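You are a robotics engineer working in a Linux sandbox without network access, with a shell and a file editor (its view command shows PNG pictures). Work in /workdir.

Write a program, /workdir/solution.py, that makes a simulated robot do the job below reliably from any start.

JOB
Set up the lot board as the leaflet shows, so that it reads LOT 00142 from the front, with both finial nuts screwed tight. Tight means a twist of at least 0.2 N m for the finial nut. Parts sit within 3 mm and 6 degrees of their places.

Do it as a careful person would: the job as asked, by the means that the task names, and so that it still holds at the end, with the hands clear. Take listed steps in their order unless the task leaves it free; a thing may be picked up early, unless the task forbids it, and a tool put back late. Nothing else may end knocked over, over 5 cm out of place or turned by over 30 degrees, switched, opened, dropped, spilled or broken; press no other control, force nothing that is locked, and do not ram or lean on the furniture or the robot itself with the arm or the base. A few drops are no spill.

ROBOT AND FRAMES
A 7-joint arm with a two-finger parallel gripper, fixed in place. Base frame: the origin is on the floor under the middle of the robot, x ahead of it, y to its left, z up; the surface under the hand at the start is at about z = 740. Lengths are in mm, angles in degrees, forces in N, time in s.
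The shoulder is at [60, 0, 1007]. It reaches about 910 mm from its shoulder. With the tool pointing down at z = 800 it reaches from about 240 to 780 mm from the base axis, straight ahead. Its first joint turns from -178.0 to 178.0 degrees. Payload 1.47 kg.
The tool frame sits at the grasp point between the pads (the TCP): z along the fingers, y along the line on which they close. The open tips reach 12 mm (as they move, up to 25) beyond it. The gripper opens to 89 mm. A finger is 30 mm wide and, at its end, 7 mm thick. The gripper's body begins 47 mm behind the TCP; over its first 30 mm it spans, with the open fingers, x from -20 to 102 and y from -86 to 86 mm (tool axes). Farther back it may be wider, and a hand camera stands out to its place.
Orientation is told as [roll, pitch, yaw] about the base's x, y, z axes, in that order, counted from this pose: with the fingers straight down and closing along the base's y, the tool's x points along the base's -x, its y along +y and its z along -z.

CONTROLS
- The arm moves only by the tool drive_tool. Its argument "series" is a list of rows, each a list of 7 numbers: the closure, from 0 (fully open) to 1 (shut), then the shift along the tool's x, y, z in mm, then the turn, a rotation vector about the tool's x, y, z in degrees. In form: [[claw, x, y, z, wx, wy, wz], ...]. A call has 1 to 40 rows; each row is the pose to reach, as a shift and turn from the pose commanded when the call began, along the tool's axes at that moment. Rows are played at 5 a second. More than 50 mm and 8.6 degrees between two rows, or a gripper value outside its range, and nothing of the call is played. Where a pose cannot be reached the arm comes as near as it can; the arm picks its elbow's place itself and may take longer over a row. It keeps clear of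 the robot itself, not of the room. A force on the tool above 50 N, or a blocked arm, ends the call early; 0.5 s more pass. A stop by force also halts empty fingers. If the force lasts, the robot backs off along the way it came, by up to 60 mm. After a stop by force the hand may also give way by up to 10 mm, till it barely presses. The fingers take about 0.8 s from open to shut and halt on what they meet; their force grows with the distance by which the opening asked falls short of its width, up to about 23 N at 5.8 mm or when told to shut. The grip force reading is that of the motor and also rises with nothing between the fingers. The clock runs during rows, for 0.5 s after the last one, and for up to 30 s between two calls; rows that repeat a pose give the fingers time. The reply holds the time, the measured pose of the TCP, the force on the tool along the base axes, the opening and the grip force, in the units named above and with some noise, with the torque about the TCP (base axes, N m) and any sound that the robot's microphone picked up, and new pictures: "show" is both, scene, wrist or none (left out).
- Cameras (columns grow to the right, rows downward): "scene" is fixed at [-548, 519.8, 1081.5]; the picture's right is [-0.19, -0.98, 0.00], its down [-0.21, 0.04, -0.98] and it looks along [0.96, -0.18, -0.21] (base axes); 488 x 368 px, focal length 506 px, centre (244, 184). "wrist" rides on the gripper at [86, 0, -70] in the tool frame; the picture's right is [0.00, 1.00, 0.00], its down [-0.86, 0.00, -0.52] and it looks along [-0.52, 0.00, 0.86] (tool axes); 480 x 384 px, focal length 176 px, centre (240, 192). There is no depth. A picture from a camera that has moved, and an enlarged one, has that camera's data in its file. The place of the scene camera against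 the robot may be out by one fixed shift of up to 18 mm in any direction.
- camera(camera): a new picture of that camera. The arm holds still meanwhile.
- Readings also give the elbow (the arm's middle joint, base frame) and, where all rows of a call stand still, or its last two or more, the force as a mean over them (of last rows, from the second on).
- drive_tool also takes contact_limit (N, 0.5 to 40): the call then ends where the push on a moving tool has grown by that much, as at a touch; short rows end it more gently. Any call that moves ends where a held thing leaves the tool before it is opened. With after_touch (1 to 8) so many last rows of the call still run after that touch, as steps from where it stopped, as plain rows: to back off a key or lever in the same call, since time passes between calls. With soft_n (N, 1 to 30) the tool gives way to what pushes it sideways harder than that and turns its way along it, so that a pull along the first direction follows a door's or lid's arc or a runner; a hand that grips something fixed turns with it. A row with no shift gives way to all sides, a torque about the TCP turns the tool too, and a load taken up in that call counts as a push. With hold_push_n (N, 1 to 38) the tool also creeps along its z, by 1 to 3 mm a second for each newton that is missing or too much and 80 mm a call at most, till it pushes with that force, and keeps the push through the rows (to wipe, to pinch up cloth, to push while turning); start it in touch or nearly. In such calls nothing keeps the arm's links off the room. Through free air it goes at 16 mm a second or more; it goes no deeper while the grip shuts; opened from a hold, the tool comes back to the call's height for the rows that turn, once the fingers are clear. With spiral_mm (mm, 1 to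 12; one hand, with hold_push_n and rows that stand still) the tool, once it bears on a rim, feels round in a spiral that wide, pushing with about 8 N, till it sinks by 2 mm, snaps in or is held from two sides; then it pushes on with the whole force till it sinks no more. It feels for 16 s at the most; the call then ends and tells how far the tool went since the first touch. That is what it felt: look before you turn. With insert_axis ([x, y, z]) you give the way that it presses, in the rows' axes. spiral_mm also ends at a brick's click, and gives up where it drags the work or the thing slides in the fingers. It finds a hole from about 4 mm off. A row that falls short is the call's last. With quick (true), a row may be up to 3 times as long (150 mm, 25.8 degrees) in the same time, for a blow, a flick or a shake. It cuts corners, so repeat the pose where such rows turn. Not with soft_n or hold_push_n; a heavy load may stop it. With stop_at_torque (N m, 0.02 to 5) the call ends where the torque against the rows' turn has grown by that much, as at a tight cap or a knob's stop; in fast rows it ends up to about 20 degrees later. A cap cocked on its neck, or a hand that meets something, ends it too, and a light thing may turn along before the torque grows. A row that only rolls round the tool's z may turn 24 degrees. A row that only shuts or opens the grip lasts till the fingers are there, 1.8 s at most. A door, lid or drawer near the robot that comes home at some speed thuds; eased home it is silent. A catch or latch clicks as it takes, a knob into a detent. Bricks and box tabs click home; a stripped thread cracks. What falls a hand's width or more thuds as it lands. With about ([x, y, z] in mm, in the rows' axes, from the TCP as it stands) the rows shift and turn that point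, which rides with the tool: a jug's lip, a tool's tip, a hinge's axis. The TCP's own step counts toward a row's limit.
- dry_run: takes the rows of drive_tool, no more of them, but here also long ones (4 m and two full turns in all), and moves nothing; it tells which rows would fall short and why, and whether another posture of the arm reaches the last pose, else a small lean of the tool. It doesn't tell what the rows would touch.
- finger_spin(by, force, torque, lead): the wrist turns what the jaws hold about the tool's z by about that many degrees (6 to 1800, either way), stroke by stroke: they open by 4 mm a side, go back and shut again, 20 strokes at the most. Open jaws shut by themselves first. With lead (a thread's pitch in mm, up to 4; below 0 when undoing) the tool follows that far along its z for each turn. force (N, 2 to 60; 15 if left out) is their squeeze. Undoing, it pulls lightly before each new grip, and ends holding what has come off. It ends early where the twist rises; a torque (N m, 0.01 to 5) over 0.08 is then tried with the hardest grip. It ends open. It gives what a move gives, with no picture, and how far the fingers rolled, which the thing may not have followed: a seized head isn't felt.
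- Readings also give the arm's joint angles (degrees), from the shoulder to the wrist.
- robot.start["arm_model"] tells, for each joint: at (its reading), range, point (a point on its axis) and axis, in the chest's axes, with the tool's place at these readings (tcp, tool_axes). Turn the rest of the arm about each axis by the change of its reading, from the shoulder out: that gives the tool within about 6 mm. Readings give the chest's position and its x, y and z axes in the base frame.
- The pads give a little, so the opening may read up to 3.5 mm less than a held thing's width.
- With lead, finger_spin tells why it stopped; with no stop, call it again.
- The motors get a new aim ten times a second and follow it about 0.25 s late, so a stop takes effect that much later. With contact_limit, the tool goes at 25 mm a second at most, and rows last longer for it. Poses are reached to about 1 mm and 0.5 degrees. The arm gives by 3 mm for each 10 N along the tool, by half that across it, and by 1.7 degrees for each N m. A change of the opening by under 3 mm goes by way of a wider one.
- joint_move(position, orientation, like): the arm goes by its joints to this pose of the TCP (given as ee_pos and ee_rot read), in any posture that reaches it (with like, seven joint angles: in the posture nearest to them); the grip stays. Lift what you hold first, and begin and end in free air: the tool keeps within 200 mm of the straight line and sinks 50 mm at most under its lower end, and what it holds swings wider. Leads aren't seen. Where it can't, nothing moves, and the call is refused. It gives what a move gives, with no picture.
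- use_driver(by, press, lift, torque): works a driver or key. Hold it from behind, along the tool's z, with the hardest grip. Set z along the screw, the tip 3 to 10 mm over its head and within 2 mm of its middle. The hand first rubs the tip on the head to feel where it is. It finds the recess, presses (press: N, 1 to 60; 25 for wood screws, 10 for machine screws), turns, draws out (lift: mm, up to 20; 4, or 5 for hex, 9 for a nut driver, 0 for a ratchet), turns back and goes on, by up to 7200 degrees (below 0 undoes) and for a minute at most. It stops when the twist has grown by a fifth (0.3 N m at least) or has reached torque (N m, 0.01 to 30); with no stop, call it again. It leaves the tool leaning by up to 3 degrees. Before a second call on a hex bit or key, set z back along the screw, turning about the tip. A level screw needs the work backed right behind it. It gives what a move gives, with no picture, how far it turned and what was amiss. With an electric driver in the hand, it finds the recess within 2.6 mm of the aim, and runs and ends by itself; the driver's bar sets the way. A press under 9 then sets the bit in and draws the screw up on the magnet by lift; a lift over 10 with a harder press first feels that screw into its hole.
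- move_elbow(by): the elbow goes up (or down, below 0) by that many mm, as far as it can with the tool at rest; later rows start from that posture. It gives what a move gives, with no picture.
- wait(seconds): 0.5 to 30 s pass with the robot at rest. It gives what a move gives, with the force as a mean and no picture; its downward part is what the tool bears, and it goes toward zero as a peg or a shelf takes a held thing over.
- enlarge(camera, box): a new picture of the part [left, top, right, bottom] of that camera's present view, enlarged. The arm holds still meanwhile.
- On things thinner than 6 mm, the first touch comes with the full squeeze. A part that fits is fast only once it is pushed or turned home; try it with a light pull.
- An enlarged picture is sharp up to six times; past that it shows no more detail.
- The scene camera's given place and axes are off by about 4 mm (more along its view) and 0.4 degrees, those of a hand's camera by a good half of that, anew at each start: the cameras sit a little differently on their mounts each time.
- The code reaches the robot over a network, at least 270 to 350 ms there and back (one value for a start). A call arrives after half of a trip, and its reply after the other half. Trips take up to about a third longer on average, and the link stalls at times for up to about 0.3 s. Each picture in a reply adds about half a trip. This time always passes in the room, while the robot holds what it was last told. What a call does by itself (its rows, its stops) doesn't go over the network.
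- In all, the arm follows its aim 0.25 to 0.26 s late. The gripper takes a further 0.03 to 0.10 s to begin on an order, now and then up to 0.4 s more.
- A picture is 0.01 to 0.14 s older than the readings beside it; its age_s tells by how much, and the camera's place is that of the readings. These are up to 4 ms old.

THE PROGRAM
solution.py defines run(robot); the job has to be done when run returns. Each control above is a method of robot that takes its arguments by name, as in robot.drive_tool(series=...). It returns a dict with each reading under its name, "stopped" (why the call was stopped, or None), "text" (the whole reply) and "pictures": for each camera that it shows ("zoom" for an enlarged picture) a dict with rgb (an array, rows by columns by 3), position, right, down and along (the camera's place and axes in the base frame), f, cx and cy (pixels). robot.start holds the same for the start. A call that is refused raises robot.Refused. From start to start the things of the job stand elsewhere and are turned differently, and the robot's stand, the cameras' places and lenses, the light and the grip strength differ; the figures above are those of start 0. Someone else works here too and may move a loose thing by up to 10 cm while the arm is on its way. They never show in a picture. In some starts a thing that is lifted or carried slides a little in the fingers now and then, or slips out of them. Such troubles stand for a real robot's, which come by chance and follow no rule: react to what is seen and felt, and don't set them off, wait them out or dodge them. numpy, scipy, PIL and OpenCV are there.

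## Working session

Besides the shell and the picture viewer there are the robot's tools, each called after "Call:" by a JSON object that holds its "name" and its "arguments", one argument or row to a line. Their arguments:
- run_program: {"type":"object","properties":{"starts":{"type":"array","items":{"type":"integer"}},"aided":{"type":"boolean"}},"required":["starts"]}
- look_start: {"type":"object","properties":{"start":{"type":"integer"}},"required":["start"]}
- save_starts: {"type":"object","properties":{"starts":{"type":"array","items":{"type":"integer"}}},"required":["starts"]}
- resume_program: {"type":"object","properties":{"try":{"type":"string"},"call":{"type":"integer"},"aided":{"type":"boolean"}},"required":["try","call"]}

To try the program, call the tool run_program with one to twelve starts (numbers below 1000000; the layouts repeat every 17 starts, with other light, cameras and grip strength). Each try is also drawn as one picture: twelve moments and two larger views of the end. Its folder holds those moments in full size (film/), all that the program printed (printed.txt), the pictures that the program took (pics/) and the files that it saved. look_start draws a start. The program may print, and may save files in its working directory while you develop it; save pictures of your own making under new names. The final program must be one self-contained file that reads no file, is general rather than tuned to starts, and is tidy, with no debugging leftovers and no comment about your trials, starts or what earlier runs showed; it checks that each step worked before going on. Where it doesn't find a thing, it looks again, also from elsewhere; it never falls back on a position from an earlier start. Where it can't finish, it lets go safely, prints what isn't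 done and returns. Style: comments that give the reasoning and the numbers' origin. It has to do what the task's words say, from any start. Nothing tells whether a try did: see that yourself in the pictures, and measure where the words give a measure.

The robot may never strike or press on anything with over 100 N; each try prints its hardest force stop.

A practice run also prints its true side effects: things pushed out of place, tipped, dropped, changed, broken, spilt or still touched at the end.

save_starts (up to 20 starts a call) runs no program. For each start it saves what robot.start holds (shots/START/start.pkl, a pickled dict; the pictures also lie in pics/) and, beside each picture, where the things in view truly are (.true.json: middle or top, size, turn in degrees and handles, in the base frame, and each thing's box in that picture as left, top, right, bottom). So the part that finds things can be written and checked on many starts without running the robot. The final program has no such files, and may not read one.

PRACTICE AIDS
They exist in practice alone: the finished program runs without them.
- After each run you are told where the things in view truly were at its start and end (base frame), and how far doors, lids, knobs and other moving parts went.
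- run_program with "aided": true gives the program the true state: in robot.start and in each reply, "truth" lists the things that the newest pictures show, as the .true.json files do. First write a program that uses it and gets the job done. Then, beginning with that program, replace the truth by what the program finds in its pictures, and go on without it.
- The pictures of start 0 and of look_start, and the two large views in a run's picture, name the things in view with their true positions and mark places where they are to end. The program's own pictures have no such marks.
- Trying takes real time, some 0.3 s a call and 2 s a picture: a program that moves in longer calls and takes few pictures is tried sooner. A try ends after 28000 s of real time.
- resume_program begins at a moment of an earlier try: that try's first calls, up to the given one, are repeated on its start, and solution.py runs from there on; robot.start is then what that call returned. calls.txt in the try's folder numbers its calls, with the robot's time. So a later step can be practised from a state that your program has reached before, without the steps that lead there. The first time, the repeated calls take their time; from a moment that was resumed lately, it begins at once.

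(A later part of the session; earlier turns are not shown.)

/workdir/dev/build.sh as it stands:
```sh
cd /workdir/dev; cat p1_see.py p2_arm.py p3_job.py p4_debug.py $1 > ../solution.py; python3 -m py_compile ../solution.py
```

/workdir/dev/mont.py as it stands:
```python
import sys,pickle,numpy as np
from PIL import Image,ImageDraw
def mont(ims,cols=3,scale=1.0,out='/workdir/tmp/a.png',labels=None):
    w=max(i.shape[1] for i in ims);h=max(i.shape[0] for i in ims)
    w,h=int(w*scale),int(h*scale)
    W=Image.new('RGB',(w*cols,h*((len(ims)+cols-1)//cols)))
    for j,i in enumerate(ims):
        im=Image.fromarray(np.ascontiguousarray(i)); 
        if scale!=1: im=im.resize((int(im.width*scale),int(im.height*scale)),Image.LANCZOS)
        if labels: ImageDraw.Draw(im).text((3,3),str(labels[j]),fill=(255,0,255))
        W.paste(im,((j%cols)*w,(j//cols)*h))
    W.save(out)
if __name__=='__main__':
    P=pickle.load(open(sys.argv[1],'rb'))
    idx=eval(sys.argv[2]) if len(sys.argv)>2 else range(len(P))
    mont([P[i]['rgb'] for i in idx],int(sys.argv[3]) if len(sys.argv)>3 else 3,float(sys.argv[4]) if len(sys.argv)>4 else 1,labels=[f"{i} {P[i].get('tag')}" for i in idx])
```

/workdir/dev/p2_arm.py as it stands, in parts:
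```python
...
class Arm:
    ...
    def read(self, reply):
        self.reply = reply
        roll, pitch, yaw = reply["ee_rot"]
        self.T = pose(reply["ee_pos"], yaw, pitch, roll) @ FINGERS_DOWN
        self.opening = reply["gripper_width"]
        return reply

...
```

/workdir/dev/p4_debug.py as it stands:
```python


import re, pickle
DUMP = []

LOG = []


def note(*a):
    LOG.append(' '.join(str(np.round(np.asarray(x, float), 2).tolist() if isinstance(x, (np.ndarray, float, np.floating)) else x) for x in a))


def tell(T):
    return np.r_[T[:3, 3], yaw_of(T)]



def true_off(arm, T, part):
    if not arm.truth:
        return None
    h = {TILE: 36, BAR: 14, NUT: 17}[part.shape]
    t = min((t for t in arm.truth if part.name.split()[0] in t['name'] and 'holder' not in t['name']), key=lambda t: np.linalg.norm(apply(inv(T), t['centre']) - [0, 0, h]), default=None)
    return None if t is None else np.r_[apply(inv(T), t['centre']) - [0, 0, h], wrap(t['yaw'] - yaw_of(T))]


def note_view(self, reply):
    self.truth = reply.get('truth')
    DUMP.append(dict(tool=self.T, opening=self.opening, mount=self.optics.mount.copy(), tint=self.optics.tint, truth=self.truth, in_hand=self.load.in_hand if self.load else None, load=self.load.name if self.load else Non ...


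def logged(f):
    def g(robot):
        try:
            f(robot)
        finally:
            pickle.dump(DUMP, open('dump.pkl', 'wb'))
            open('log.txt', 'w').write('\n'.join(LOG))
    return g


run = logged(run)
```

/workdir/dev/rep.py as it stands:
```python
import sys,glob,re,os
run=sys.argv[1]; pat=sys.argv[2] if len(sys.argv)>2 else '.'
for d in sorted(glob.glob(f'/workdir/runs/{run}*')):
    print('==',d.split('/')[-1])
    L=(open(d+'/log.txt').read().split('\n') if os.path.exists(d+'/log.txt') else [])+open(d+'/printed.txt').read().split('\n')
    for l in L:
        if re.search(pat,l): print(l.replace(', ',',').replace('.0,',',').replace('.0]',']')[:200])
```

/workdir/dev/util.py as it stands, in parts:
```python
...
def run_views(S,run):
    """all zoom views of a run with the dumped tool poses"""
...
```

```bash
cd /workdir; python3 dev/rep.py 032 'FORCED|TROUBLE|examine|  tip|HELD|STOP|SHORT|face|gave' | cut -c1-170
```

```text
== 032_start72
HELD 90.7
FORCED tile 4 14 19 [499.95,246.01,913.8,-46.1] 97.7
  examine tile 4 [467.07,284.58,780.28] [-0.01,-0,1] true [3.13,-10.17,9.71,179.25]
  face [0.1,0.06,0.01,0.01]
gave up in round 1 the tile 4 has fallen where it can't be gripped
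== 032_start73
HELD 85.1
FORCED tile 4 12 44 [233.93,541.55,914.1,-75.8] 91.8
  examine tile 4 [125.95,490.2,742.69] [-0.03,1,0.01] true [-0.21,0.3,-0.03,76.93]
  face [0.35,0.13,0.29]
  tip 70.26 40.0 leans [45.01,45.01] lying 0.0 roll -120.22 -40.08 end [136.07,428.06,786.79,-60] 520.09 [1.16]
  examine tile 4 [149.45,406.29,777.12] [0,0,1] true [-0.54,-0.02,-1.12,-0.81]
  face [0.02,0.01,0.33,0.68]
  tip 103.99 40.0 leans [30.01,60] lying 1.0 roll -41.06 115.5 end [190.81,369.34,766.88,135] 470.19 [8.5,109.06]
STOP stopped in row 23: the held thing left the tool; the commanded pose is now the measured one [164.8,399.4,958.6,-140.83] 0.1 234.1
TROUBLE the tile 4 slipped out of the fingers [164.8,399.4,958.6,-140.83] 234.1
TROUBLE the tile 4 isn't to be seen [478.7,113.7,1046.9,165.07] 265.1
TROUBLE the tile 4 isn't to be seen [559.5,23.4,1047.3,165.03] 295.5
TROUBLE the tile 4 isn't to be seen [601.1,-22.8,1047.1,164.81] 328.4
gave up in round 1 three times
== 032_start74
HELD 93.4
FORCED tile 1 12 13 [426.7,-126.71,914.4,-93.6] 99.7
  examine tile 1 [323.03,-114.27,742.84] [-0,1,0.01] true [0,0.16,-0.27,-160.12]
  face [0.73,0.24,0.35]
  tip 161.86 72.0 leans [15.02,15.02] lying 1.0 roll 148.85 -25.14 end [541.11,-225.74,762.72,-180] 400.99 [23.67,49.56]
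  examine tile 1 [539,-227.13,743.11] [0.01,1,-0.01] true [-0.02,-0.1,1.13,58.16]
  face [0.35,1.03,0.36]
  tip 0.44 40.0 leans [45.01,45.01] lying 0.0 roll 64.91 -61.98 end [578.82,119.95,786.79,-105] 567.24 [2.39]
  examine tile 1 [571.83,94.81,776.55] [-0,0.01,1] true [-0.12,-0.23,-0.55,-1.49]
  face [0.01,0.04,0.62,0.34]
HELD 301.9
FORCED tile 1 7 23 [526.96,-8.83,915.1,-153.73] 307.4
  examine tile 1 [552.77,37.26,775.95] [0,-0.01,1] true [0.31,0.71,0.05,178.44]
  face [0.72,0.25]
HELD 354.2
FORCED tile 1 11 18 [444.88,-112.34,914.3,-102.88] 360.6
  examine tile 1 [526.79,-90.21,742.47] [-0,1,-0.01] true [-0.21,0.53,-0.21,173.21]
  face [0.14,0.66,0.35]
  tip 82.11 40.0 leans [0.81,0.81] lying 1.0 roll -10.34 68.42 end [539.3,-189.61,764.95,90] 439.47 [1.63,2.59]
  examine tile 1 [539.54,-190.87,742.76] [0,1,-0.01] true [0.45,0.24,-0.87,24.5]
  face [0.93,0.57,0.35]
  tip -0.03 40.0 leans [30.01,60] lying 0.0 roll 65.91 116.31 end [575.57,103.08,805.87,75] 591.19 [8.61]
  examine tile 1 [568.97,76.74,776.16] [0,-0,1] true [-0.27,1.24,-0.15,178.73]
  face [0.02,0.06,0.64,0.23]
HELD 545.5
== 032_start76
HELD 92.5
FORCED tile 0 16 23 [519.62,-48.28,916.1,-88.2] 100.8
  examine tile 0 [600.27,-84.67,743.05] [0,1,-0] true [-0.32,-0.05,0.28,-147.07]
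  face [0.48,0.95,0.35]
gave up in round 1 the tile 0 has fallen where it can't be gripped
```

```bash
cd /workdir; python3 dev/rep.py 032 'survey|loose|walls' | grep -A3 -E 'start7[26]' | cut -c1-220; cat > dev/t43.py <<'E'
import sys; sys.path.insert(0,'/workdir'); sys.path.insert(0,'/workdir/dev')
import solution as S, numpy as np, time
from util import *
ims=[]
V=run_views(S,'032_start72'); ims+=[v.rgb for v in V[-7:-3]]
V=run_views(S,'032_start76'); ims+=[v.rgb for v in V[-6:-4]]
V=run_views(S,'032_start73'); ims+=[v.rgb for v in V[-2:]]
mont(ims,4,1)
E
python3 dev/t43.py
```

```text
== 032_start72
survey 4 frame [463.76,272.26,740,-45.45] bar [395.6,148.68,740,152.94] nuts [497.91,-48.77,740,-0] [185.91,371.23,740,-0] leaflet [521.91,314.23,740,-45]
walls (np.float64(-135.0),638)
  loose [467.07,284.58,780.28] [-0.01,-0,1] 0.7 1.0
--
== 032_start76
survey 4 frame [506.19,-121.83,740,-89.06] bar [383.83,-70.22,740,96.48] nuts [290.92,-248.2,740,-0] [326.92,126.8,740,-0] leaflet [650.92,-170.2,740,-72]
walls (np.float64(-180.0),638)
  loose [600.27,-84.67,743.05] [0,1,-0] 0.9 1.0
```

View /workdir/tmp/a.png

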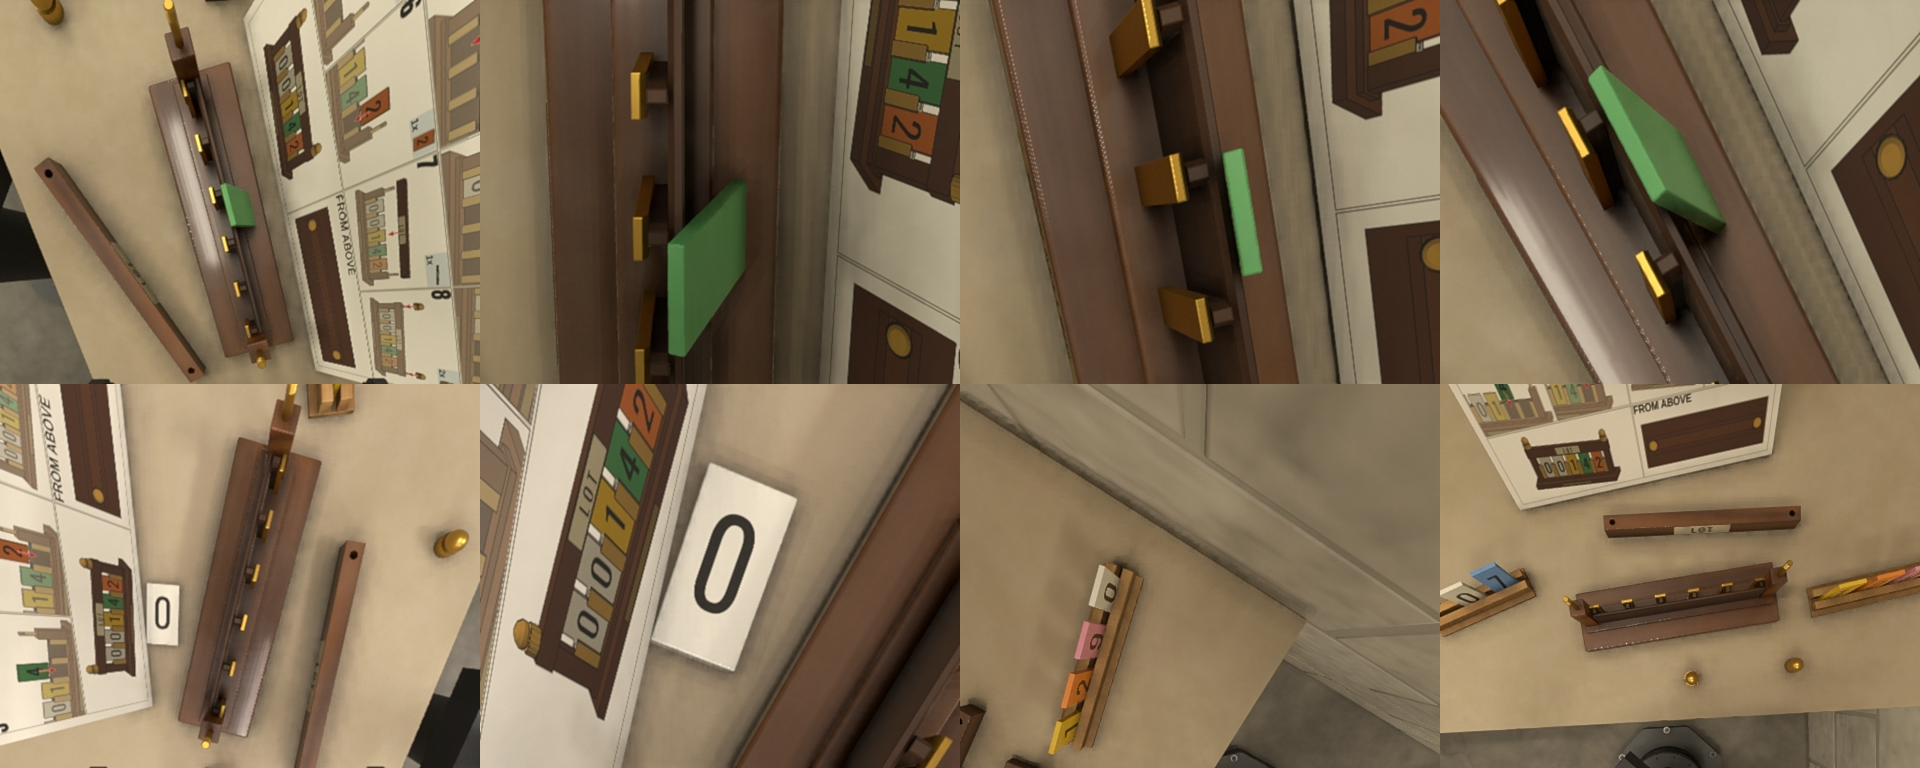

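```bash
cd /workdir; sh dev/build.sh
```

```text
(no output)
```

Call:
{"name": "run_program", "arguments": {
  "starts": [78,79,80,81,82,83,84,85,86,87,88,89],
  "aided": true
}}

```text
start 78: the program ran to its end; ended at 996 s after 343 calls; force stops 0; side effects: none; picture: runs/033_start78/film.png
truly, at the start (base frame, mm): lot board frame middle [345.0, 434.0, 809.0], turned -61.0 degrees; number zero tile middle [110.0, 660.0, 782.0], turned -69.0 degrees; number zero tile middle [631.0, 111.0, 782.0], turned -68.0 degrees; number one tile middle [569.0, 267.0, 782.0], turned -68.0 degrees; number four tile middle [90.0, 713.0, 782.0], turned -69.0 degrees; number two tile middle [590.0, 215.0, 782.0], turned -68.0 degrees; header bar middle [247.0, 329.0, 754.0], turned 138.0 degrees; finial nut middle [87.0, 539.0, 757.0], turned -12.0 degrees; finial nut middle [437.0, 167.0, 757.0], turned 157.0 degrees; number nine tile middle [610.0, 163.0, 782.0], turned -68.0 degrees; tile holder middle [600.0, 189.0, 752.0], turned -68.0 degrees
truly, at the end (base frame, mm): lot board frame middle [345.0, 434.0, 809.0], turned -61.0 degrees; number zero tile middle [321.0, 478.0, 800.0], turned -61.0 degrees; number zero tile middle [296.0, 522.0, 800.0], turned -61.0 degrees; number one tile middle [345.0, 434.0, 800.0], turned -61.0 degrees; number four tile middle [369.0, 390.0, 800.0], turned -61.0 degrees; number two tile middle [393.0, 346.0, 800.0], turned -61.0 degrees; header bar middle [345.0, 434.0, 852.0], turned -62.0 degrees; finial nut middle [277.0, 559.0, 883.0], turned 48.0 degrees; finial nut middle [413.0, 309.0, 883.0], turned -129.0 degrees
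Trying again: a tile holder isn't where it was.
Done: the board reads LOT 00142, and both finial nuts are tight.

start 79: the program ran to its end; ended at 954 s after 327 calls; force stops 0; side effects: none; picture: runs/033_start79/film.png
truly, at the start (base frame, mm): lot board frame middle [370.0, 463.0, 809.0], turned -51.0 degrees; number zero tile middle [94.0, 663.0, 782.0], turned -29.0 degrees; number zero tile middle [662.0, 171.0, 782.0], turned -39.0 degrees; number one tile middle [532.0, 278.0, 782.0], turned -39.0 degrees; number four tile middle [45.0, 690.0, 782.0], turned -29.0 degrees; number two tile middle [575.0, 242.0, 782.0], turned -39.0 degrees; header bar middle [283.0, 366.0, 754.0], turned 125.0 degrees; finial nut middle [149.0, 387.0, 757.0], turned 91.0 degrees; finial nut middle [379.0, 169.0, 757.0], turned -154.0 degrees; number nine tile middle [619.0, 207.0, 782.0], turned -39.0 degrees; tile holder middle [597.0, 225.0, 752.0], turned -39.0 degrees; leaflet middle [566.0, 625.0, 873.0], turned -28.0 degrees
truly, at the end (base frame, mm): lot board frame middle [370.0, 463.0, 809.0], turned -51.0 degrees; number zero tile middle [339.0, 501.0, 800.0], turned -51.0 degrees; number zero tile middle [306.0, 541.0, 800.0], turned -51.0 degrees; number one tile middle [370.0, 463.0, 800.0], turned -51.0 degrees; number four tile middle [401.0, 424.0, 800.0], turned -51.0 degrees; number two tile middle [433.0, 385.0, 800.0], turned -51.0 degrees; header bar middle [370.0, 464.0, 852.0], turned -51.0 degrees; finial nut middle [281.0, 573.0, 883.0], turned -51.0 degrees; finial nut middle [460.0, 353.0, 883.0], turned -71.0 degrees
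Done: the board reads LOT 00142, and both finial nuts are tight.

start 80: the program ran to its end; ended at 948 s after 321 calls; force stops 0; side effects: none; picture: runs/033_start80/film.png
truly, at the start (base frame, mm): lot board frame middle [408.0, 355.0, 809.0], turned -41.0 degrees; number zero tile middle [225.0, 579.0, 782.0], turned -35.0 degrees; number zero tile middle [690.0, 94.0, 782.0], turned -50.0 degrees; number one tile middle [582.0, 222.0, 782.0], turned -50.0 degrees; number four tile middle [179.0, 611.0, 782.0], turned -35.0 degrees; number two tile middle [618.0, 179.0, 782.0], turned -50.0 degrees; header bar middle [387.0, 216.0, 754.0], turned -43.0 degrees; finial nut middle [156.0, 458.0, 757.0], turned 59.0 degrees; finial nut middle [587.0, 102.0, 757.0], turned 132.0 degrees; number nine tile middle [654.0, 136.0, 782.0], turned -50.0 degrees; tile holder middle [636.0, 158.0, 752.0], turned -50.0 degrees; leaflet middle [652.0, 429.0, 873.0], turned -29.0 degrees
truly, at the end (base frame, mm): lot board frame middle [407.0, 354.0, 809.0], turned -41.0 degrees; number zero tile middle [370.0, 387.0, 800.0], turned -41.0 degrees; number zero tile middle [333.0, 420.0, 800.0], turned -42.0 degrees; number one tile middle [408.0, 355.0, 800.0], turned -42.0 degrees; number four tile middle [445.0, 321.0, 800.0], turned -41.0 degrees; number two tile middle [482.0, 288.0, 800.0], turned -41.0 degrees; header bar middle [407.0, 355.0, 852.0], turned -41.0 degrees; finial nut middle [301.0, 448.0, 883.0], turned -70.0 degrees; finial nut middle [514.0, 261.0, 883.0], turned 31.0 degrees
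Done: the board reads LOT 00142, and both finial nuts are tight.

start 81: the program ran to its end; ended at 979 s after 320 calls; force stops 0; side effects: none; picture: runs/033_start81/film.png
truly, at the start (base frame, mm): lot board frame middle [444.0, 278.0, 809.0], turned 147.0 degrees; number zero tile middle [270.0, 548.0, 782.0], turned -33.0 degrees; number zero tile middle [711.0, -67.0, 782.0], turned -64.0 degrees; number one tile middle [636.0, 83.0, 782.0], turned -64.0 degrees; number four tile middle [223.0, 579.0, 782.0], turned -33.0 degrees; number two tile middle [661.0, 33.0, 782.0], turned -64.0 degrees; header bar middle [370.0, 119.0, 754.0], turned -40.0 degrees; finial nut middle [193.0, 320.0, 757.0], turned -129.0 degrees; finial nut middle [513.0, -41.0, 757.0], turned 109.0 degrees; leaflet middle [590.0, 411.0, 873.0], turned -46.0 degrees; number nine tile middle [686.0, -17.0, 782.0], turned -64.0 degrees; tile holder middle [674.0, 8.0, 752.0], turned -64.0 degrees
truly, at the end (base frame, mm): lot board frame middle [444.0, 277.0, 809.0], turned 147.0 degrees; header bar middle [444.0, 277.0, 852.0], turned 147.0 degrees; finial nut middle [324.0, 354.0, 883.0], turned 108.0 degrees; finial nut middle [563.0, 200.0, 883.0], turned -119.0 degrees
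Done: the board reads LOT 00142, and both finial nuts are tight.

start 82: the program ran to its end; ended at 1008 s after 343 calls; force stops 0; side effects: none; picture: runs/033_start82/film.png
truly, at the start (base frame, mm): lot board frame middle [408.0, 433.0, 809.0], turned -52.0 degrees; number zero tile middle [200.0, 628.0, 782.0], turned -62.0 degrees; number zero tile middle [692.0, 107.0, 782.0], turned -65.0 degrees; number one tile middle [621.0, 259.0, 782.0], turned -65.0 degrees; number four tile middle [174.0, 677.0, 782.0], turned -62.0 degrees; number two tile middle [644.0, 209.0, 782.0], turned -65.0 degrees; header bar middle [347.0, 322.0, 754.0], turned 129.0 degrees; finial nut middle [148.0, 522.0, 757.0], turned 111.0 degrees; number seven tile middle [227.0, 578.0, 782.0], turned -62.0 degrees; tile holder middle [200.0, 628.0, 752.0], turned -62.0 degrees
truly, at the end (base frame, mm): lot board frame middle [407.0, 433.0, 809.0], turned -52.0 degrees; number zero tile middle [377.0, 472.0, 800.0], turned -52.0 degrees; number zero tile middle [345.0, 512.0, 800.0], turned -52.0 degrees; number one tile middle [408.0, 432.0, 800.0], turned -52.0 degrees; number four tile middle [438.0, 393.0, 800.0], turned -52.0 degrees; number two tile middle [468.0, 354.0, 800.0], turned -52.0 degrees; header bar middle [406.0, 433.0, 852.0], turned -52.0 degrees; finial nut middle [320.0, 544.0, 883.0], turned -2.0 degrees; finial nut middle [495.0, 321.0, 883.0], turned 159.0 degrees
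Trying again: the finial nut has moved.
Done: the board reads LOT 00142, and both finial nuts are tight.

start 83: the program ran to its end; ended at 949 s after 320 calls; force stops 0; side effects: none; picture: runs/033_start83/film.png
truly, at the start (base frame, mm): lot board frame middle [440.0, 326.0, 809.0], turned -36.0 degrees; number zero tile middle [179.0, 481.0, 782.0], turned -28.0 degrees; number zero tile middle [727.0, -2.0, 782.0], turned -37.0 degrees; number one tile middle [593.0, 100.0, 782.0], turned -37.0 degrees; number four tile middle [129.0, 507.0, 782.0], turned -28.0 degrees; number two tile middle [637.0, 66.0, 782.0], turned -37.0 degrees; header bar middle [334.0, 209.0, 754.0], turned -62.0 degrees; finial nut middle [138.0, 321.0, 757.0], turned 149.0 degrees; finial nut middle [447.0, 31.0, 757.0], turned 165.0 degrees; number seven tile middle [229.0, 455.0, 782.0], turned -28.0 degrees; tile holder middle [179.0, 481.0, 752.0], turned -28.0 degrees
truly, at the end (base frame, mm): lot board frame middle [439.0, 325.0, 809.0], turned -36.0 degrees; number zero tile middle [399.0, 354.0, 800.0], turned -36.0 degrees; number zero tile middle [359.0, 383.0, 800.0], turned -36.0 degrees; number one tile middle [439.0, 325.0, 800.0], turned -36.0 degrees; number four tile middle [480.0, 296.0, 800.0], turned -36.0 degrees; number two tile middle [521.0, 266.0, 800.0], turned -36.0 degrees; header bar middle [440.0, 325.0, 852.0], turned -36.0 degrees; finial nut middle [324.0, 408.0, 883.0], turned 8.0 degrees; finial nut middle [555.0, 242.0, 883.0], turned -66.0 degrees
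Done: the board reads LOT 00142, and both finial nuts are tight.

start 84: the program ran to its end; ended at 1020 s after 329 calls; force stops 0; side effects: none; picture: runs/033_start84/film.png
truly, at the start (base frame, mm): lot board frame middle [355.0, 469.0, 809.0], turned 132.0 degrees; number zero tile middle [172.0, 674.0, 782.0], turned -53.0 degrees; number zero tile middle [703.0, 216.0, 782.0], turned -15.0 degrees; number one tile middle [541.0, 260.0, 782.0], turned -15.0 degrees; number four tile middle [139.0, 719.0, 782.0], turned -53.0 degrees; number two tile middle [595.0, 245.0, 782.0], turned -15.0 degrees; header bar middle [267.0, 367.0, 754.0], turned -48.0 degrees; finial nut middle [97.0, 528.0, 757.0], turned 120.0 degrees; finial nut middle [482.0, 304.0, 757.0], turned 135.0 degrees; number nine tile middle [649.0, 231.0, 782.0], turned -15.0 degrees; tile holder middle [622.0, 238.0, 752.0], turned -15.0 degrees
truly, at the end (base frame, mm): lot board frame middle [355.0, 469.0, 809.0], turned 132.0 degrees; number zero tile middle [389.0, 431.0, 800.0], turned 132.0 degrees; number zero tile middle [422.0, 395.0, 800.0], turned 132.0 degrees; number one tile middle [355.0, 468.0, 800.0], turned 132.0 degrees; number four tile middle [321.0, 506.0, 800.0], turned 132.0 degrees; number two tile middle [288.0, 542.0, 800.0], turned 132.0 degrees; header bar middle [355.0, 469.0, 852.0], turned 132.0 degrees; finial nut middle [260.0, 574.0, 883.0], turned -33.0 degrees; finial nut middle [450.0, 363.0, 883.0], turned -64.0 degrees
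Done: the board reads LOT 00142, and both finial nuts are tight.

start 85: the program ran to its end; ended at 1050 s after 344 calls; force stops 0; side effects: none; picture: runs/033_start85/film.png
truly, at the start (base frame, mm): lot board frame middle [366.0, 342.0, 809.0], turned -50.0 degrees; number zero tile middle [120.0, 545.0, 782.0], turned -60.0 degrees; number zero tile middle [678.0, 37.0, 782.0], turned -39.0 degrees; number one tile middle [547.0, 143.0, 782.0], turned -39.0 degrees; number four tile middle [92.0, 593.0, 782.0], turned -60.0 degrees; number two tile middle [591.0, 108.0, 782.0], turned -39.0 degrees; header bar middle [310.0, 187.0, 754.0], turned 137.0 degrees; finial nut middle [170.0, 348.0, 757.0], turned 166.0 degrees; finial nut middle [516.0, 51.0, 757.0], turned 148.0 degrees; number nine tile middle [634.0, 73.0, 782.0], turned -39.0 degrees; tile holder middle [613.0, 90.0, 752.0], turned -39.0 degrees
truly, at the end (base frame, mm): lot board frame middle [365.0, 341.0, 809.0], turned -50.0 degrees; number zero tile middle [334.0, 380.0, 800.0], turned -50.0 degrees; number zero tile middle [301.0, 418.0, 800.0], turned -50.0 degrees; number one tile middle [365.0, 342.0, 800.0], turned -50.0 degrees; number four tile middle [397.0, 303.0, 800.0], turned -50.0 degrees; number two tile middle [429.0, 265.0, 800.0], turned -50.0 degrees; header bar middle [366.0, 342.0, 852.0], turned -50.0 degrees; finial nut middle [275.0, 451.0, 883.0], turned 42.0 degrees; finial nut middle [456.0, 232.0, 883.0], turned 7.0 degrees
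Trying again: the finial nut slipped out of the fingers.
Done: the board reads LOT 00142, and both finial nuts are tight.

start 86: the program ran to its end; ended at 1131 s after 400 calls; force stops 0; side effects: none; picture: runs/033_start86/film.png
truly, at the start (base frame, mm): lot board frame middle [386.0, 422.0, 809.0], turned 157.0 degrees; number zero tile middle [161.0, 600.0, 782.0], turned -7.0 degrees; number zero tile middle [671.0, 118.0, 782.0], turned -73.0 degrees; number one tile middle [623.0, 279.0, 782.0], turned -73.0 degrees; number four tile middle [106.0, 607.0, 782.0], turned -7.0 degrees; number two tile middle [639.0, 225.0, 782.0], turned -73.0 degrees; header bar middle [390.0, 121.0, 754.0], turned -47.0 degrees; finial nut middle [148.0, 450.0, 757.0], turned 75.0 degrees; finial nut middle [447.0, 188.0, 757.0], turned 158.0 degrees; number seven tile middle [217.0, 593.0, 782.0], turned -7.0 degrees; tile holder middle [161.0, 600.0, 752.0], turned -7.0 degrees
truly, at the end (base frame, mm): lot board frame middle [386.0, 421.0, 809.0], turned 157.0 degrees; number zero tile middle [431.0, 402.0, 800.0], turned 157.0 degrees; number zero tile middle [477.0, 382.0, 800.0], turned 157.0 degrees; number one tile middle [386.0, 421.0, 800.0], turned 157.0 degrees; number four tile middle [340.0, 441.0, 800.0], turned 157.0 degrees; number two tile middle [294.0, 460.0, 800.0], turned 157.0 degrees; header bar middle [387.0, 421.0, 852.0], turned 157.0 degrees; finial nut middle [255.0, 477.0, 883.0], turned -23.0 degrees; finial nut middle [516.0, 365.0, 883.0], turned -89.0 degrees
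Trying again: the finial nut has moved.
Trying again: the finial nut slipped out of the fingers.
Done: the board reads LOT 00142, and both finial nuts are tight.

start 87: the program ran to its end; ended at 996 s after 308 calls; force stops 0; side effects: none; picture: runs/033_start87/film.png
truly, at the start (base frame, mm): lot board frame middle [370.0, 277.0, 809.0], turned 66.0 degrees; number zero tile middle [225.0, 536.0, 782.0], turned -33.0 degrees; number zero tile middle [621.0, 56.0, 782.0], turned -43.0 degrees; number one tile middle [498.0, 170.0, 782.0], turned -43.0 degrees; number four tile middle [178.0, 567.0, 782.0], turned -33.0 degrees; number two tile middle [539.0, 132.0, 782.0], turned -43.0 degrees; header bar middle [521.0, -50.0, 754.0], turned -39.0 degrees; finial nut middle [205.0, 443.0, 757.0], turned -106.0 degrees; finial nut middle [487.0, 78.0, 757.0], turned 55.0 degrees; leaflet middle [619.0, 454.0, 873.0], turned -40.0 degrees; number nine tile middle [580.0, 94.0, 782.0], turned -43.0 degrees; tile holder middle [560.0, 113.0, 752.0], turned -43.0 degrees; number seven tile middle [272.0, 506.0, 782.0], turned -33.0 degrees; tile holder middle [225.0, 536.0, 752.0], turned -33.0 degrees
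truly, at the end (base frame, mm): lot board frame middle [369.0, 278.0, 809.0], turned 66.0 degrees; header bar middle [370.0, 278.0, 852.0], turned 66.0 degrees; finial nut middle [427.0, 407.0, 883.0], turned -71.0 degrees; finial nut middle [312.0, 148.0, 883.0], turned 47.0 degrees
Done: the board reads LOT 00142, and both finial nuts are tight.

start 88: the program ran to its end; ended at 947 s after 326 calls; force stops 0; side effects: none; picture: runs/033_start88/film.png
truly, at the start (base frame, mm): lot board frame middle [356.0, 376.0, 809.0], turned -41.0 degrees; number zero tile middle [291.0, 623.0, 782.0], turned -49.0 degrees; number zero tile middle [657.0, 129.0, 782.0], turned -26.0 degrees; number one tile middle [505.0, 202.0, 782.0], turned -26.0 degrees; number four tile middle [255.0, 666.0, 782.0], turned -49.0 degrees; number two tile middle [556.0, 178.0, 782.0], turned -26.0 degrees; header bar middle [276.0, 279.0, 754.0], turned -52.0 degrees; finial nut middle [111.0, 414.0, 757.0], turned 115.0 degrees; finial nut middle [470.0, 90.0, 757.0], turned 137.0 degrees; number nine tile middle [606.0, 154.0, 782.0], turned -26.0 degrees; tile holder middle [581.0, 166.0, 752.0], turned -26.0 degrees
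truly, at the end (base frame, mm): lot board frame middle [356.0, 376.0, 809.0], turned -41.0 degrees; number zero tile middle [318.0, 409.0, 800.0], turned -41.0 degrees; number zero tile middle [281.0, 442.0, 800.0], turned -41.0 degrees; number one tile middle [356.0, 376.0, 800.0], turned -41.0 degrees; number four tile middle [393.0, 342.0, 800.0], turned -41.0 degrees; number two tile middle [430.0, 310.0, 800.0], turned -41.0 degrees; header bar middle [357.0, 375.0, 852.0], turned -41.0 degrees; finial nut middle [249.0, 469.0, 883.0], turned -31.0 degrees; finial nut middle [463.0, 282.0, 883.0], turned -113.0 degrees
Done: the board reads LOT 00142, and both finial nuts are tight.

start 89: the program ran to its end; ended at 1003 s after 332 calls; force stops 0; side effects: none; picture: runs/033_start89/film.png
truly, at the start (base frame, mm): lot board frame middle [465.0, 274.0, 809.0], turned -46.0 degrees; number zero tile middle [300.0, 553.0, 782.0], turned -56.0 degrees; number zero tile middle [754.0, -49.0, 782.0], turned -34.0 degrees; number one tile middle [615.0, 46.0, 782.0], turned -34.0 degrees; number four tile middle [269.0, 599.0, 782.0], turned -56.0 degrees; number two tile middle [662.0, 15.0, 782.0], turned -34.0 degrees; header bar middle [388.0, 155.0, 754.0], turned 153.0 degrees; finial nut middle [186.0, 375.0, 757.0], turned 150.0 degrees; finial nut middle [500.0, -49.0, 757.0], turned 170.0 degrees; leaflet middle [589.0, 386.0, 873.0], turned -46.0 degrees; number seven tile middle [332.0, 506.0, 782.0], turned -56.0 degrees; tile holder middle [685.0, -1.0, 752.0], turned -34.0 degrees
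truly, at the end (base frame, mm): lot board frame middle [465.0, 274.0, 809.0], turned -45.0 degrees; number zero tile middle [430.0, 309.0, 800.0], turned -46.0 degrees; number zero tile middle [395.0, 345.0, 800.0], turned -46.0 degrees; number one tile middle [464.0, 274.0, 800.0], turned -45.0 degrees; number four tile middle [500.0, 238.0, 800.0], turned -45.0 degrees; number two tile middle [535.0, 203.0, 800.0], turned -46.0 degrees; header bar middle [465.0, 274.0, 852.0], turned -46.0 degrees; finial nut middle [365.0, 375.0, 883.0], turned 15.0 degrees; finial nut middle [564.0, 173.0, 883.0], turned -71.0 degrees
Done: the board reads LOT 00142, and both finial nuts are tight.
```

```bash
cd /workdir; python3 dev/rep.py 033 'STOP|SHORT|TROUBLE|spiral|examine|  tip|found again' | cut -c1-170 | grep -B1 -v '^=='| grep -v '^--'; cat > dev/stats.py <<'E'
import sys,glob,re,ast,numpy as np
rows={}
def add(k,v,d): rows.setdefault(k,[]).append((v,d))
for run in sys.argv[1:]:
  for d in sorted(glob.glob(f'/workdir/runs/{run}*')):
    s=d.split('start')[1]
    for l in open(d+'/log.txt').read().split('\n'):
        l=l.strip(); t=re.sub(r'\[[^\]]*\]+','@',l).split()
        try:
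            if l.startswith('calibrate'): add('calib support',float(t[3]),s); add('calib brass',float(t[5]),s)
            elif l.startswith('frame'): add('frame support',float(t[2]),s)
            elif l.startswith('measure'): add('measure sup '+t[1],float(t[4]),s); add('measure col '+t[1],float(t[5]),s)
            elif l.startswith('last look'): add('last look',float(t[2]),s)
            elif l.startswith('holder '): add('holder',float(t[2]),s)
            elif l.startswith('reads'): add('reads',float(t[2]),s)
            elif l.startswith('pressed'): add('pressed',float(t[1]),s)
            elif l.startswith('ink'): add('ink '+('hi' if float(t[1])>.035 else 'lo'),float(t[1]),s)
            elif l.startswith('paler'): add('paler '+('hi' if float(t[1])>.27 else 'lo'),float(t[1]),s)
            elif l.startswith('borne'): add('borne',float(t[1]),s)
            elif l.startswith('holes'): add('holes',float(t[1]),s)
            elif l.startswith('studs'): add('studs',float(t[1]),s)
            elif l.startswith('grip '): add('grip room '+t[1],float(t[6]),s)
            elif l.startswith('held'): add('held '+t[1],float(t[3]),s)
        except Exception as e: print('?',l[:80])
for k,v in sorted(rows.items()):
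    v.sort(); print(f'{k:22s} n={len(v):3d} low',' '.join(f'{a:g}({b})' for a,b in v[:4]),' med',np.median([a for a,_ in v]).round(2),' high',' '.join(f'{a:g}({b})' for a,b in v[-2:]))
E
python3 dev/stats.py 029 033
```

```text
== 033_start78
TROUBLE a tile holder isn't where it was [26.2,620.5,950.5,-29.88] 133.7
found again tile holder
found again tile holder
== 033_start82
SHORT time_s: 402.7
TROUBLE the finial nut has moved [146.6,520.8,807.8,-14.7] 520.5
  examine finial nut [203.18,446.68,754.99] [0.01,0.03,1] true [-0.74,-0.68,2.14,10.22]
== 033_start85
STOP stopped in row 10: the held thing left the tool; the commanded pose is now the measured one [495.1,147.7,963.6,-84.5] 0.0 780.7
TROUBLE the finial nut slipped out of the fingers [495.1,147.7,963.6,-84.5] 780.7
  examine finial nut [616.25,2.04,756.21] [0.01,-0.01,1] true [0.02,0.24,0.9,13.32]
== 033_start86
TROUBLE the finial nut has moved [446.3,187.9,808.3,-150.1] 535.0
  examine finial nut [477.6,145.73,756.12] [0,0.02,1] true [0.15,-0.44,0.98,39.98]
STOP stopped in row 10: the held thing left the tool; the commanded pose is now the measured one [489.7,177.7,961.8,-133.9] 0.1 591.1
TROUBLE the finial nut slipped out of the fingers [489.7,177.7,961.8,-133.9] 591.1
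  examine finial nut [461.32,138.55,753.08] [0.24,0.97,0.01] true [-0.34,-0,0.65,91.6]
  tip 11.87 26.0 leans [60,30.01] lying 0.0 roll -72.97 15.58 end [444.57,227.28,769.72,-165] 500.53 [0.25]
  examine finial nut [431.62,223.8,756.29] [-0.01,-0,1] true [0.42,0.09,0.81,144.19]
borne                  n= 22 low -0.11(86) -0.08(75) -0.06(89) -0.04(89)  med 0.0  high 0.08(73) 0.26(89)
calib brass            n= 18 low 0.55(82) 0.59(88) 0.63(83) 0.67(77)  med 0.76  high 0.96(74) 1(87)
calib support          n= 18 low 0.69(84) 0.7(87) 0.73(79) 0.76(76)  med 0.78  high 0.83(89) 0.84(85)
frame support          n=144 low 0.68(87) 0.71(73) 0.71(84) 0.71(84)  med 0.85  high 1(84) 1(89)
grip room finial       n= 41 low 13.76(74) 14.97(84) 21.86(85) 25.66(74)  med 48.96  high 86.54(76) 94.87(79)
grip room header       n= 19 low 31.23(86) 34.73(82) 35.65(80) 39.29(88)  med 49.07  high 78.09(81) 87.11(77)
grip room tile         n= 90 low 5.44(72) 5.63(78) 10.51(89) 12.46(82)  med 72.5  high 100(88) 100(89)
held finial            n= 37 low -3.42(86) -2.27(82) -2.01(85) -1.83(72)  med 0.1  high 1.39(72) 2.71(79)
held header            n= 18 low -1.45(78) -0.58(75) -0.55(73) -0.45(77)  med 0.27  high 2.16(82) 3.32(86)
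holder                 n= 91 low 0.36(78) 0.41(76) 0.43(72) 0.47(89)  med 0.69  high 0.85(86) 0.88(80)
holes                  n= 19 low 283.8(80) 283.81(74) 283.9(81) 283.9(87)  med 284.2  high 284.5(86) 284.8(79)
ink hi                 n= 90 low 0.12(74) 0.12(79) 0.12(81) 0.12(87)  med 0.24  high 0.28(82) 0.28(82)
last look              n=150 low 0(74) 0(82) 0(86) 0.56(84)  med 0.98  high 1(88) 1(88)
measure col finial     n= 41 low 0.89(75) 0.89(76) 0.89(82) 0.89(82)  med 1.0  high 1(89) 1(89)
measure col header     n= 19 low 0.89(79) 0.91(75) 0.93(82) 0.94(85)  med 0.98  high 1(86) 1(88)
measure col tile       n= 91 low 0.75(73) 0.99(82) 0.99(86) 1(72)  med 1.0  high 1(89) 1(89)
measure sup finial     n= 41 low 0.72(74) 0.76(79) 0.79(84) 0.81(74)  med 0.97  high 1(87) 1(88)
measure sup header     n= 19 low 0.57(84) 0.59(87) 0.62(79) 0.66(74)  med 0.74  high 0.78(82) 0.79(73)
measure sup tile       n= 91 low 0.87(79) 0.87(84) 1(72) 1(72)  med 1.0  high 1(89) 1(89)
paler hi               n=  9 low 0.45(78) 0.47(76) 0.49(87) 0.51(72)  med 0.55  high 0.62(84) 0.65(73)
paler lo               n= 10 low -0.12(88) -0.08(77) -0.08(83) -0.07(86)  med -0.05  high -0.01(82) 0(79)
pressed                n=145 low -0.5(73) -0.5(82) -0.5(84) -0.5(85)  med -0.2  high 0.1(72) 0.1(87)
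reads                  n= 90 low 0.32(73) 0.41(73) 0.45(73) 0.62(76)  med 0.89  high 1.53(75) 1.64(82)
studs                  n= 19 low 283.66(89) 283.72(79) 283.85(74) 283.87(78)  med 284.0  high 284.2(82) 284.26(75)
```

```bash
cd /workdir && ls dev && wc -l dev/p*.py && cat dev/build.sh dev/final.sh
```

```text
ba.py
build.sh
d2.py
dims.py
e1.py
e2.py
e3.py
e4.py
e5.py
ed.py
exp.sh
f1.py
final.sh
mont.py
p1_see.py
p1_v2.bak
p2_arm.py
p2_v2.bak
p3_job.py
p3_old.py
p3_v2.bak
p4_debug.py
rep.py
stats.py
t1.py
t10.py
t1b.py
t2.py
t3.py
t30.py
t31.py
t32.py
t33.py
t34.py
t35.py
t36.py
t37.py
t38.py
t39.py
t4.py
t40.py
t41.py
t42.py
t43.py
t5.py
t6.py
t7.py
t8.py
t9.py
util.py
x_base.py
   765 dev/p1_see.py
   220 dev/p2_arm.py
   999 dev/p3_job.py
   592 dev/p3_old.py
    41 dev/p4_debug.py
  2617 total
cd /workdir/dev; cat p1_see.py p2_arm.py p3_job.py p4_debug.py $1 > ../solution.py; python3 -m py_compile ../solution.py
cd /workdir/dev; cat p1_see.py p2_arm.py p3_job.py | grep -vE '^\s*note(_view)?\(' > ../solution.py; python3 -m py_compile ../solution.py
```

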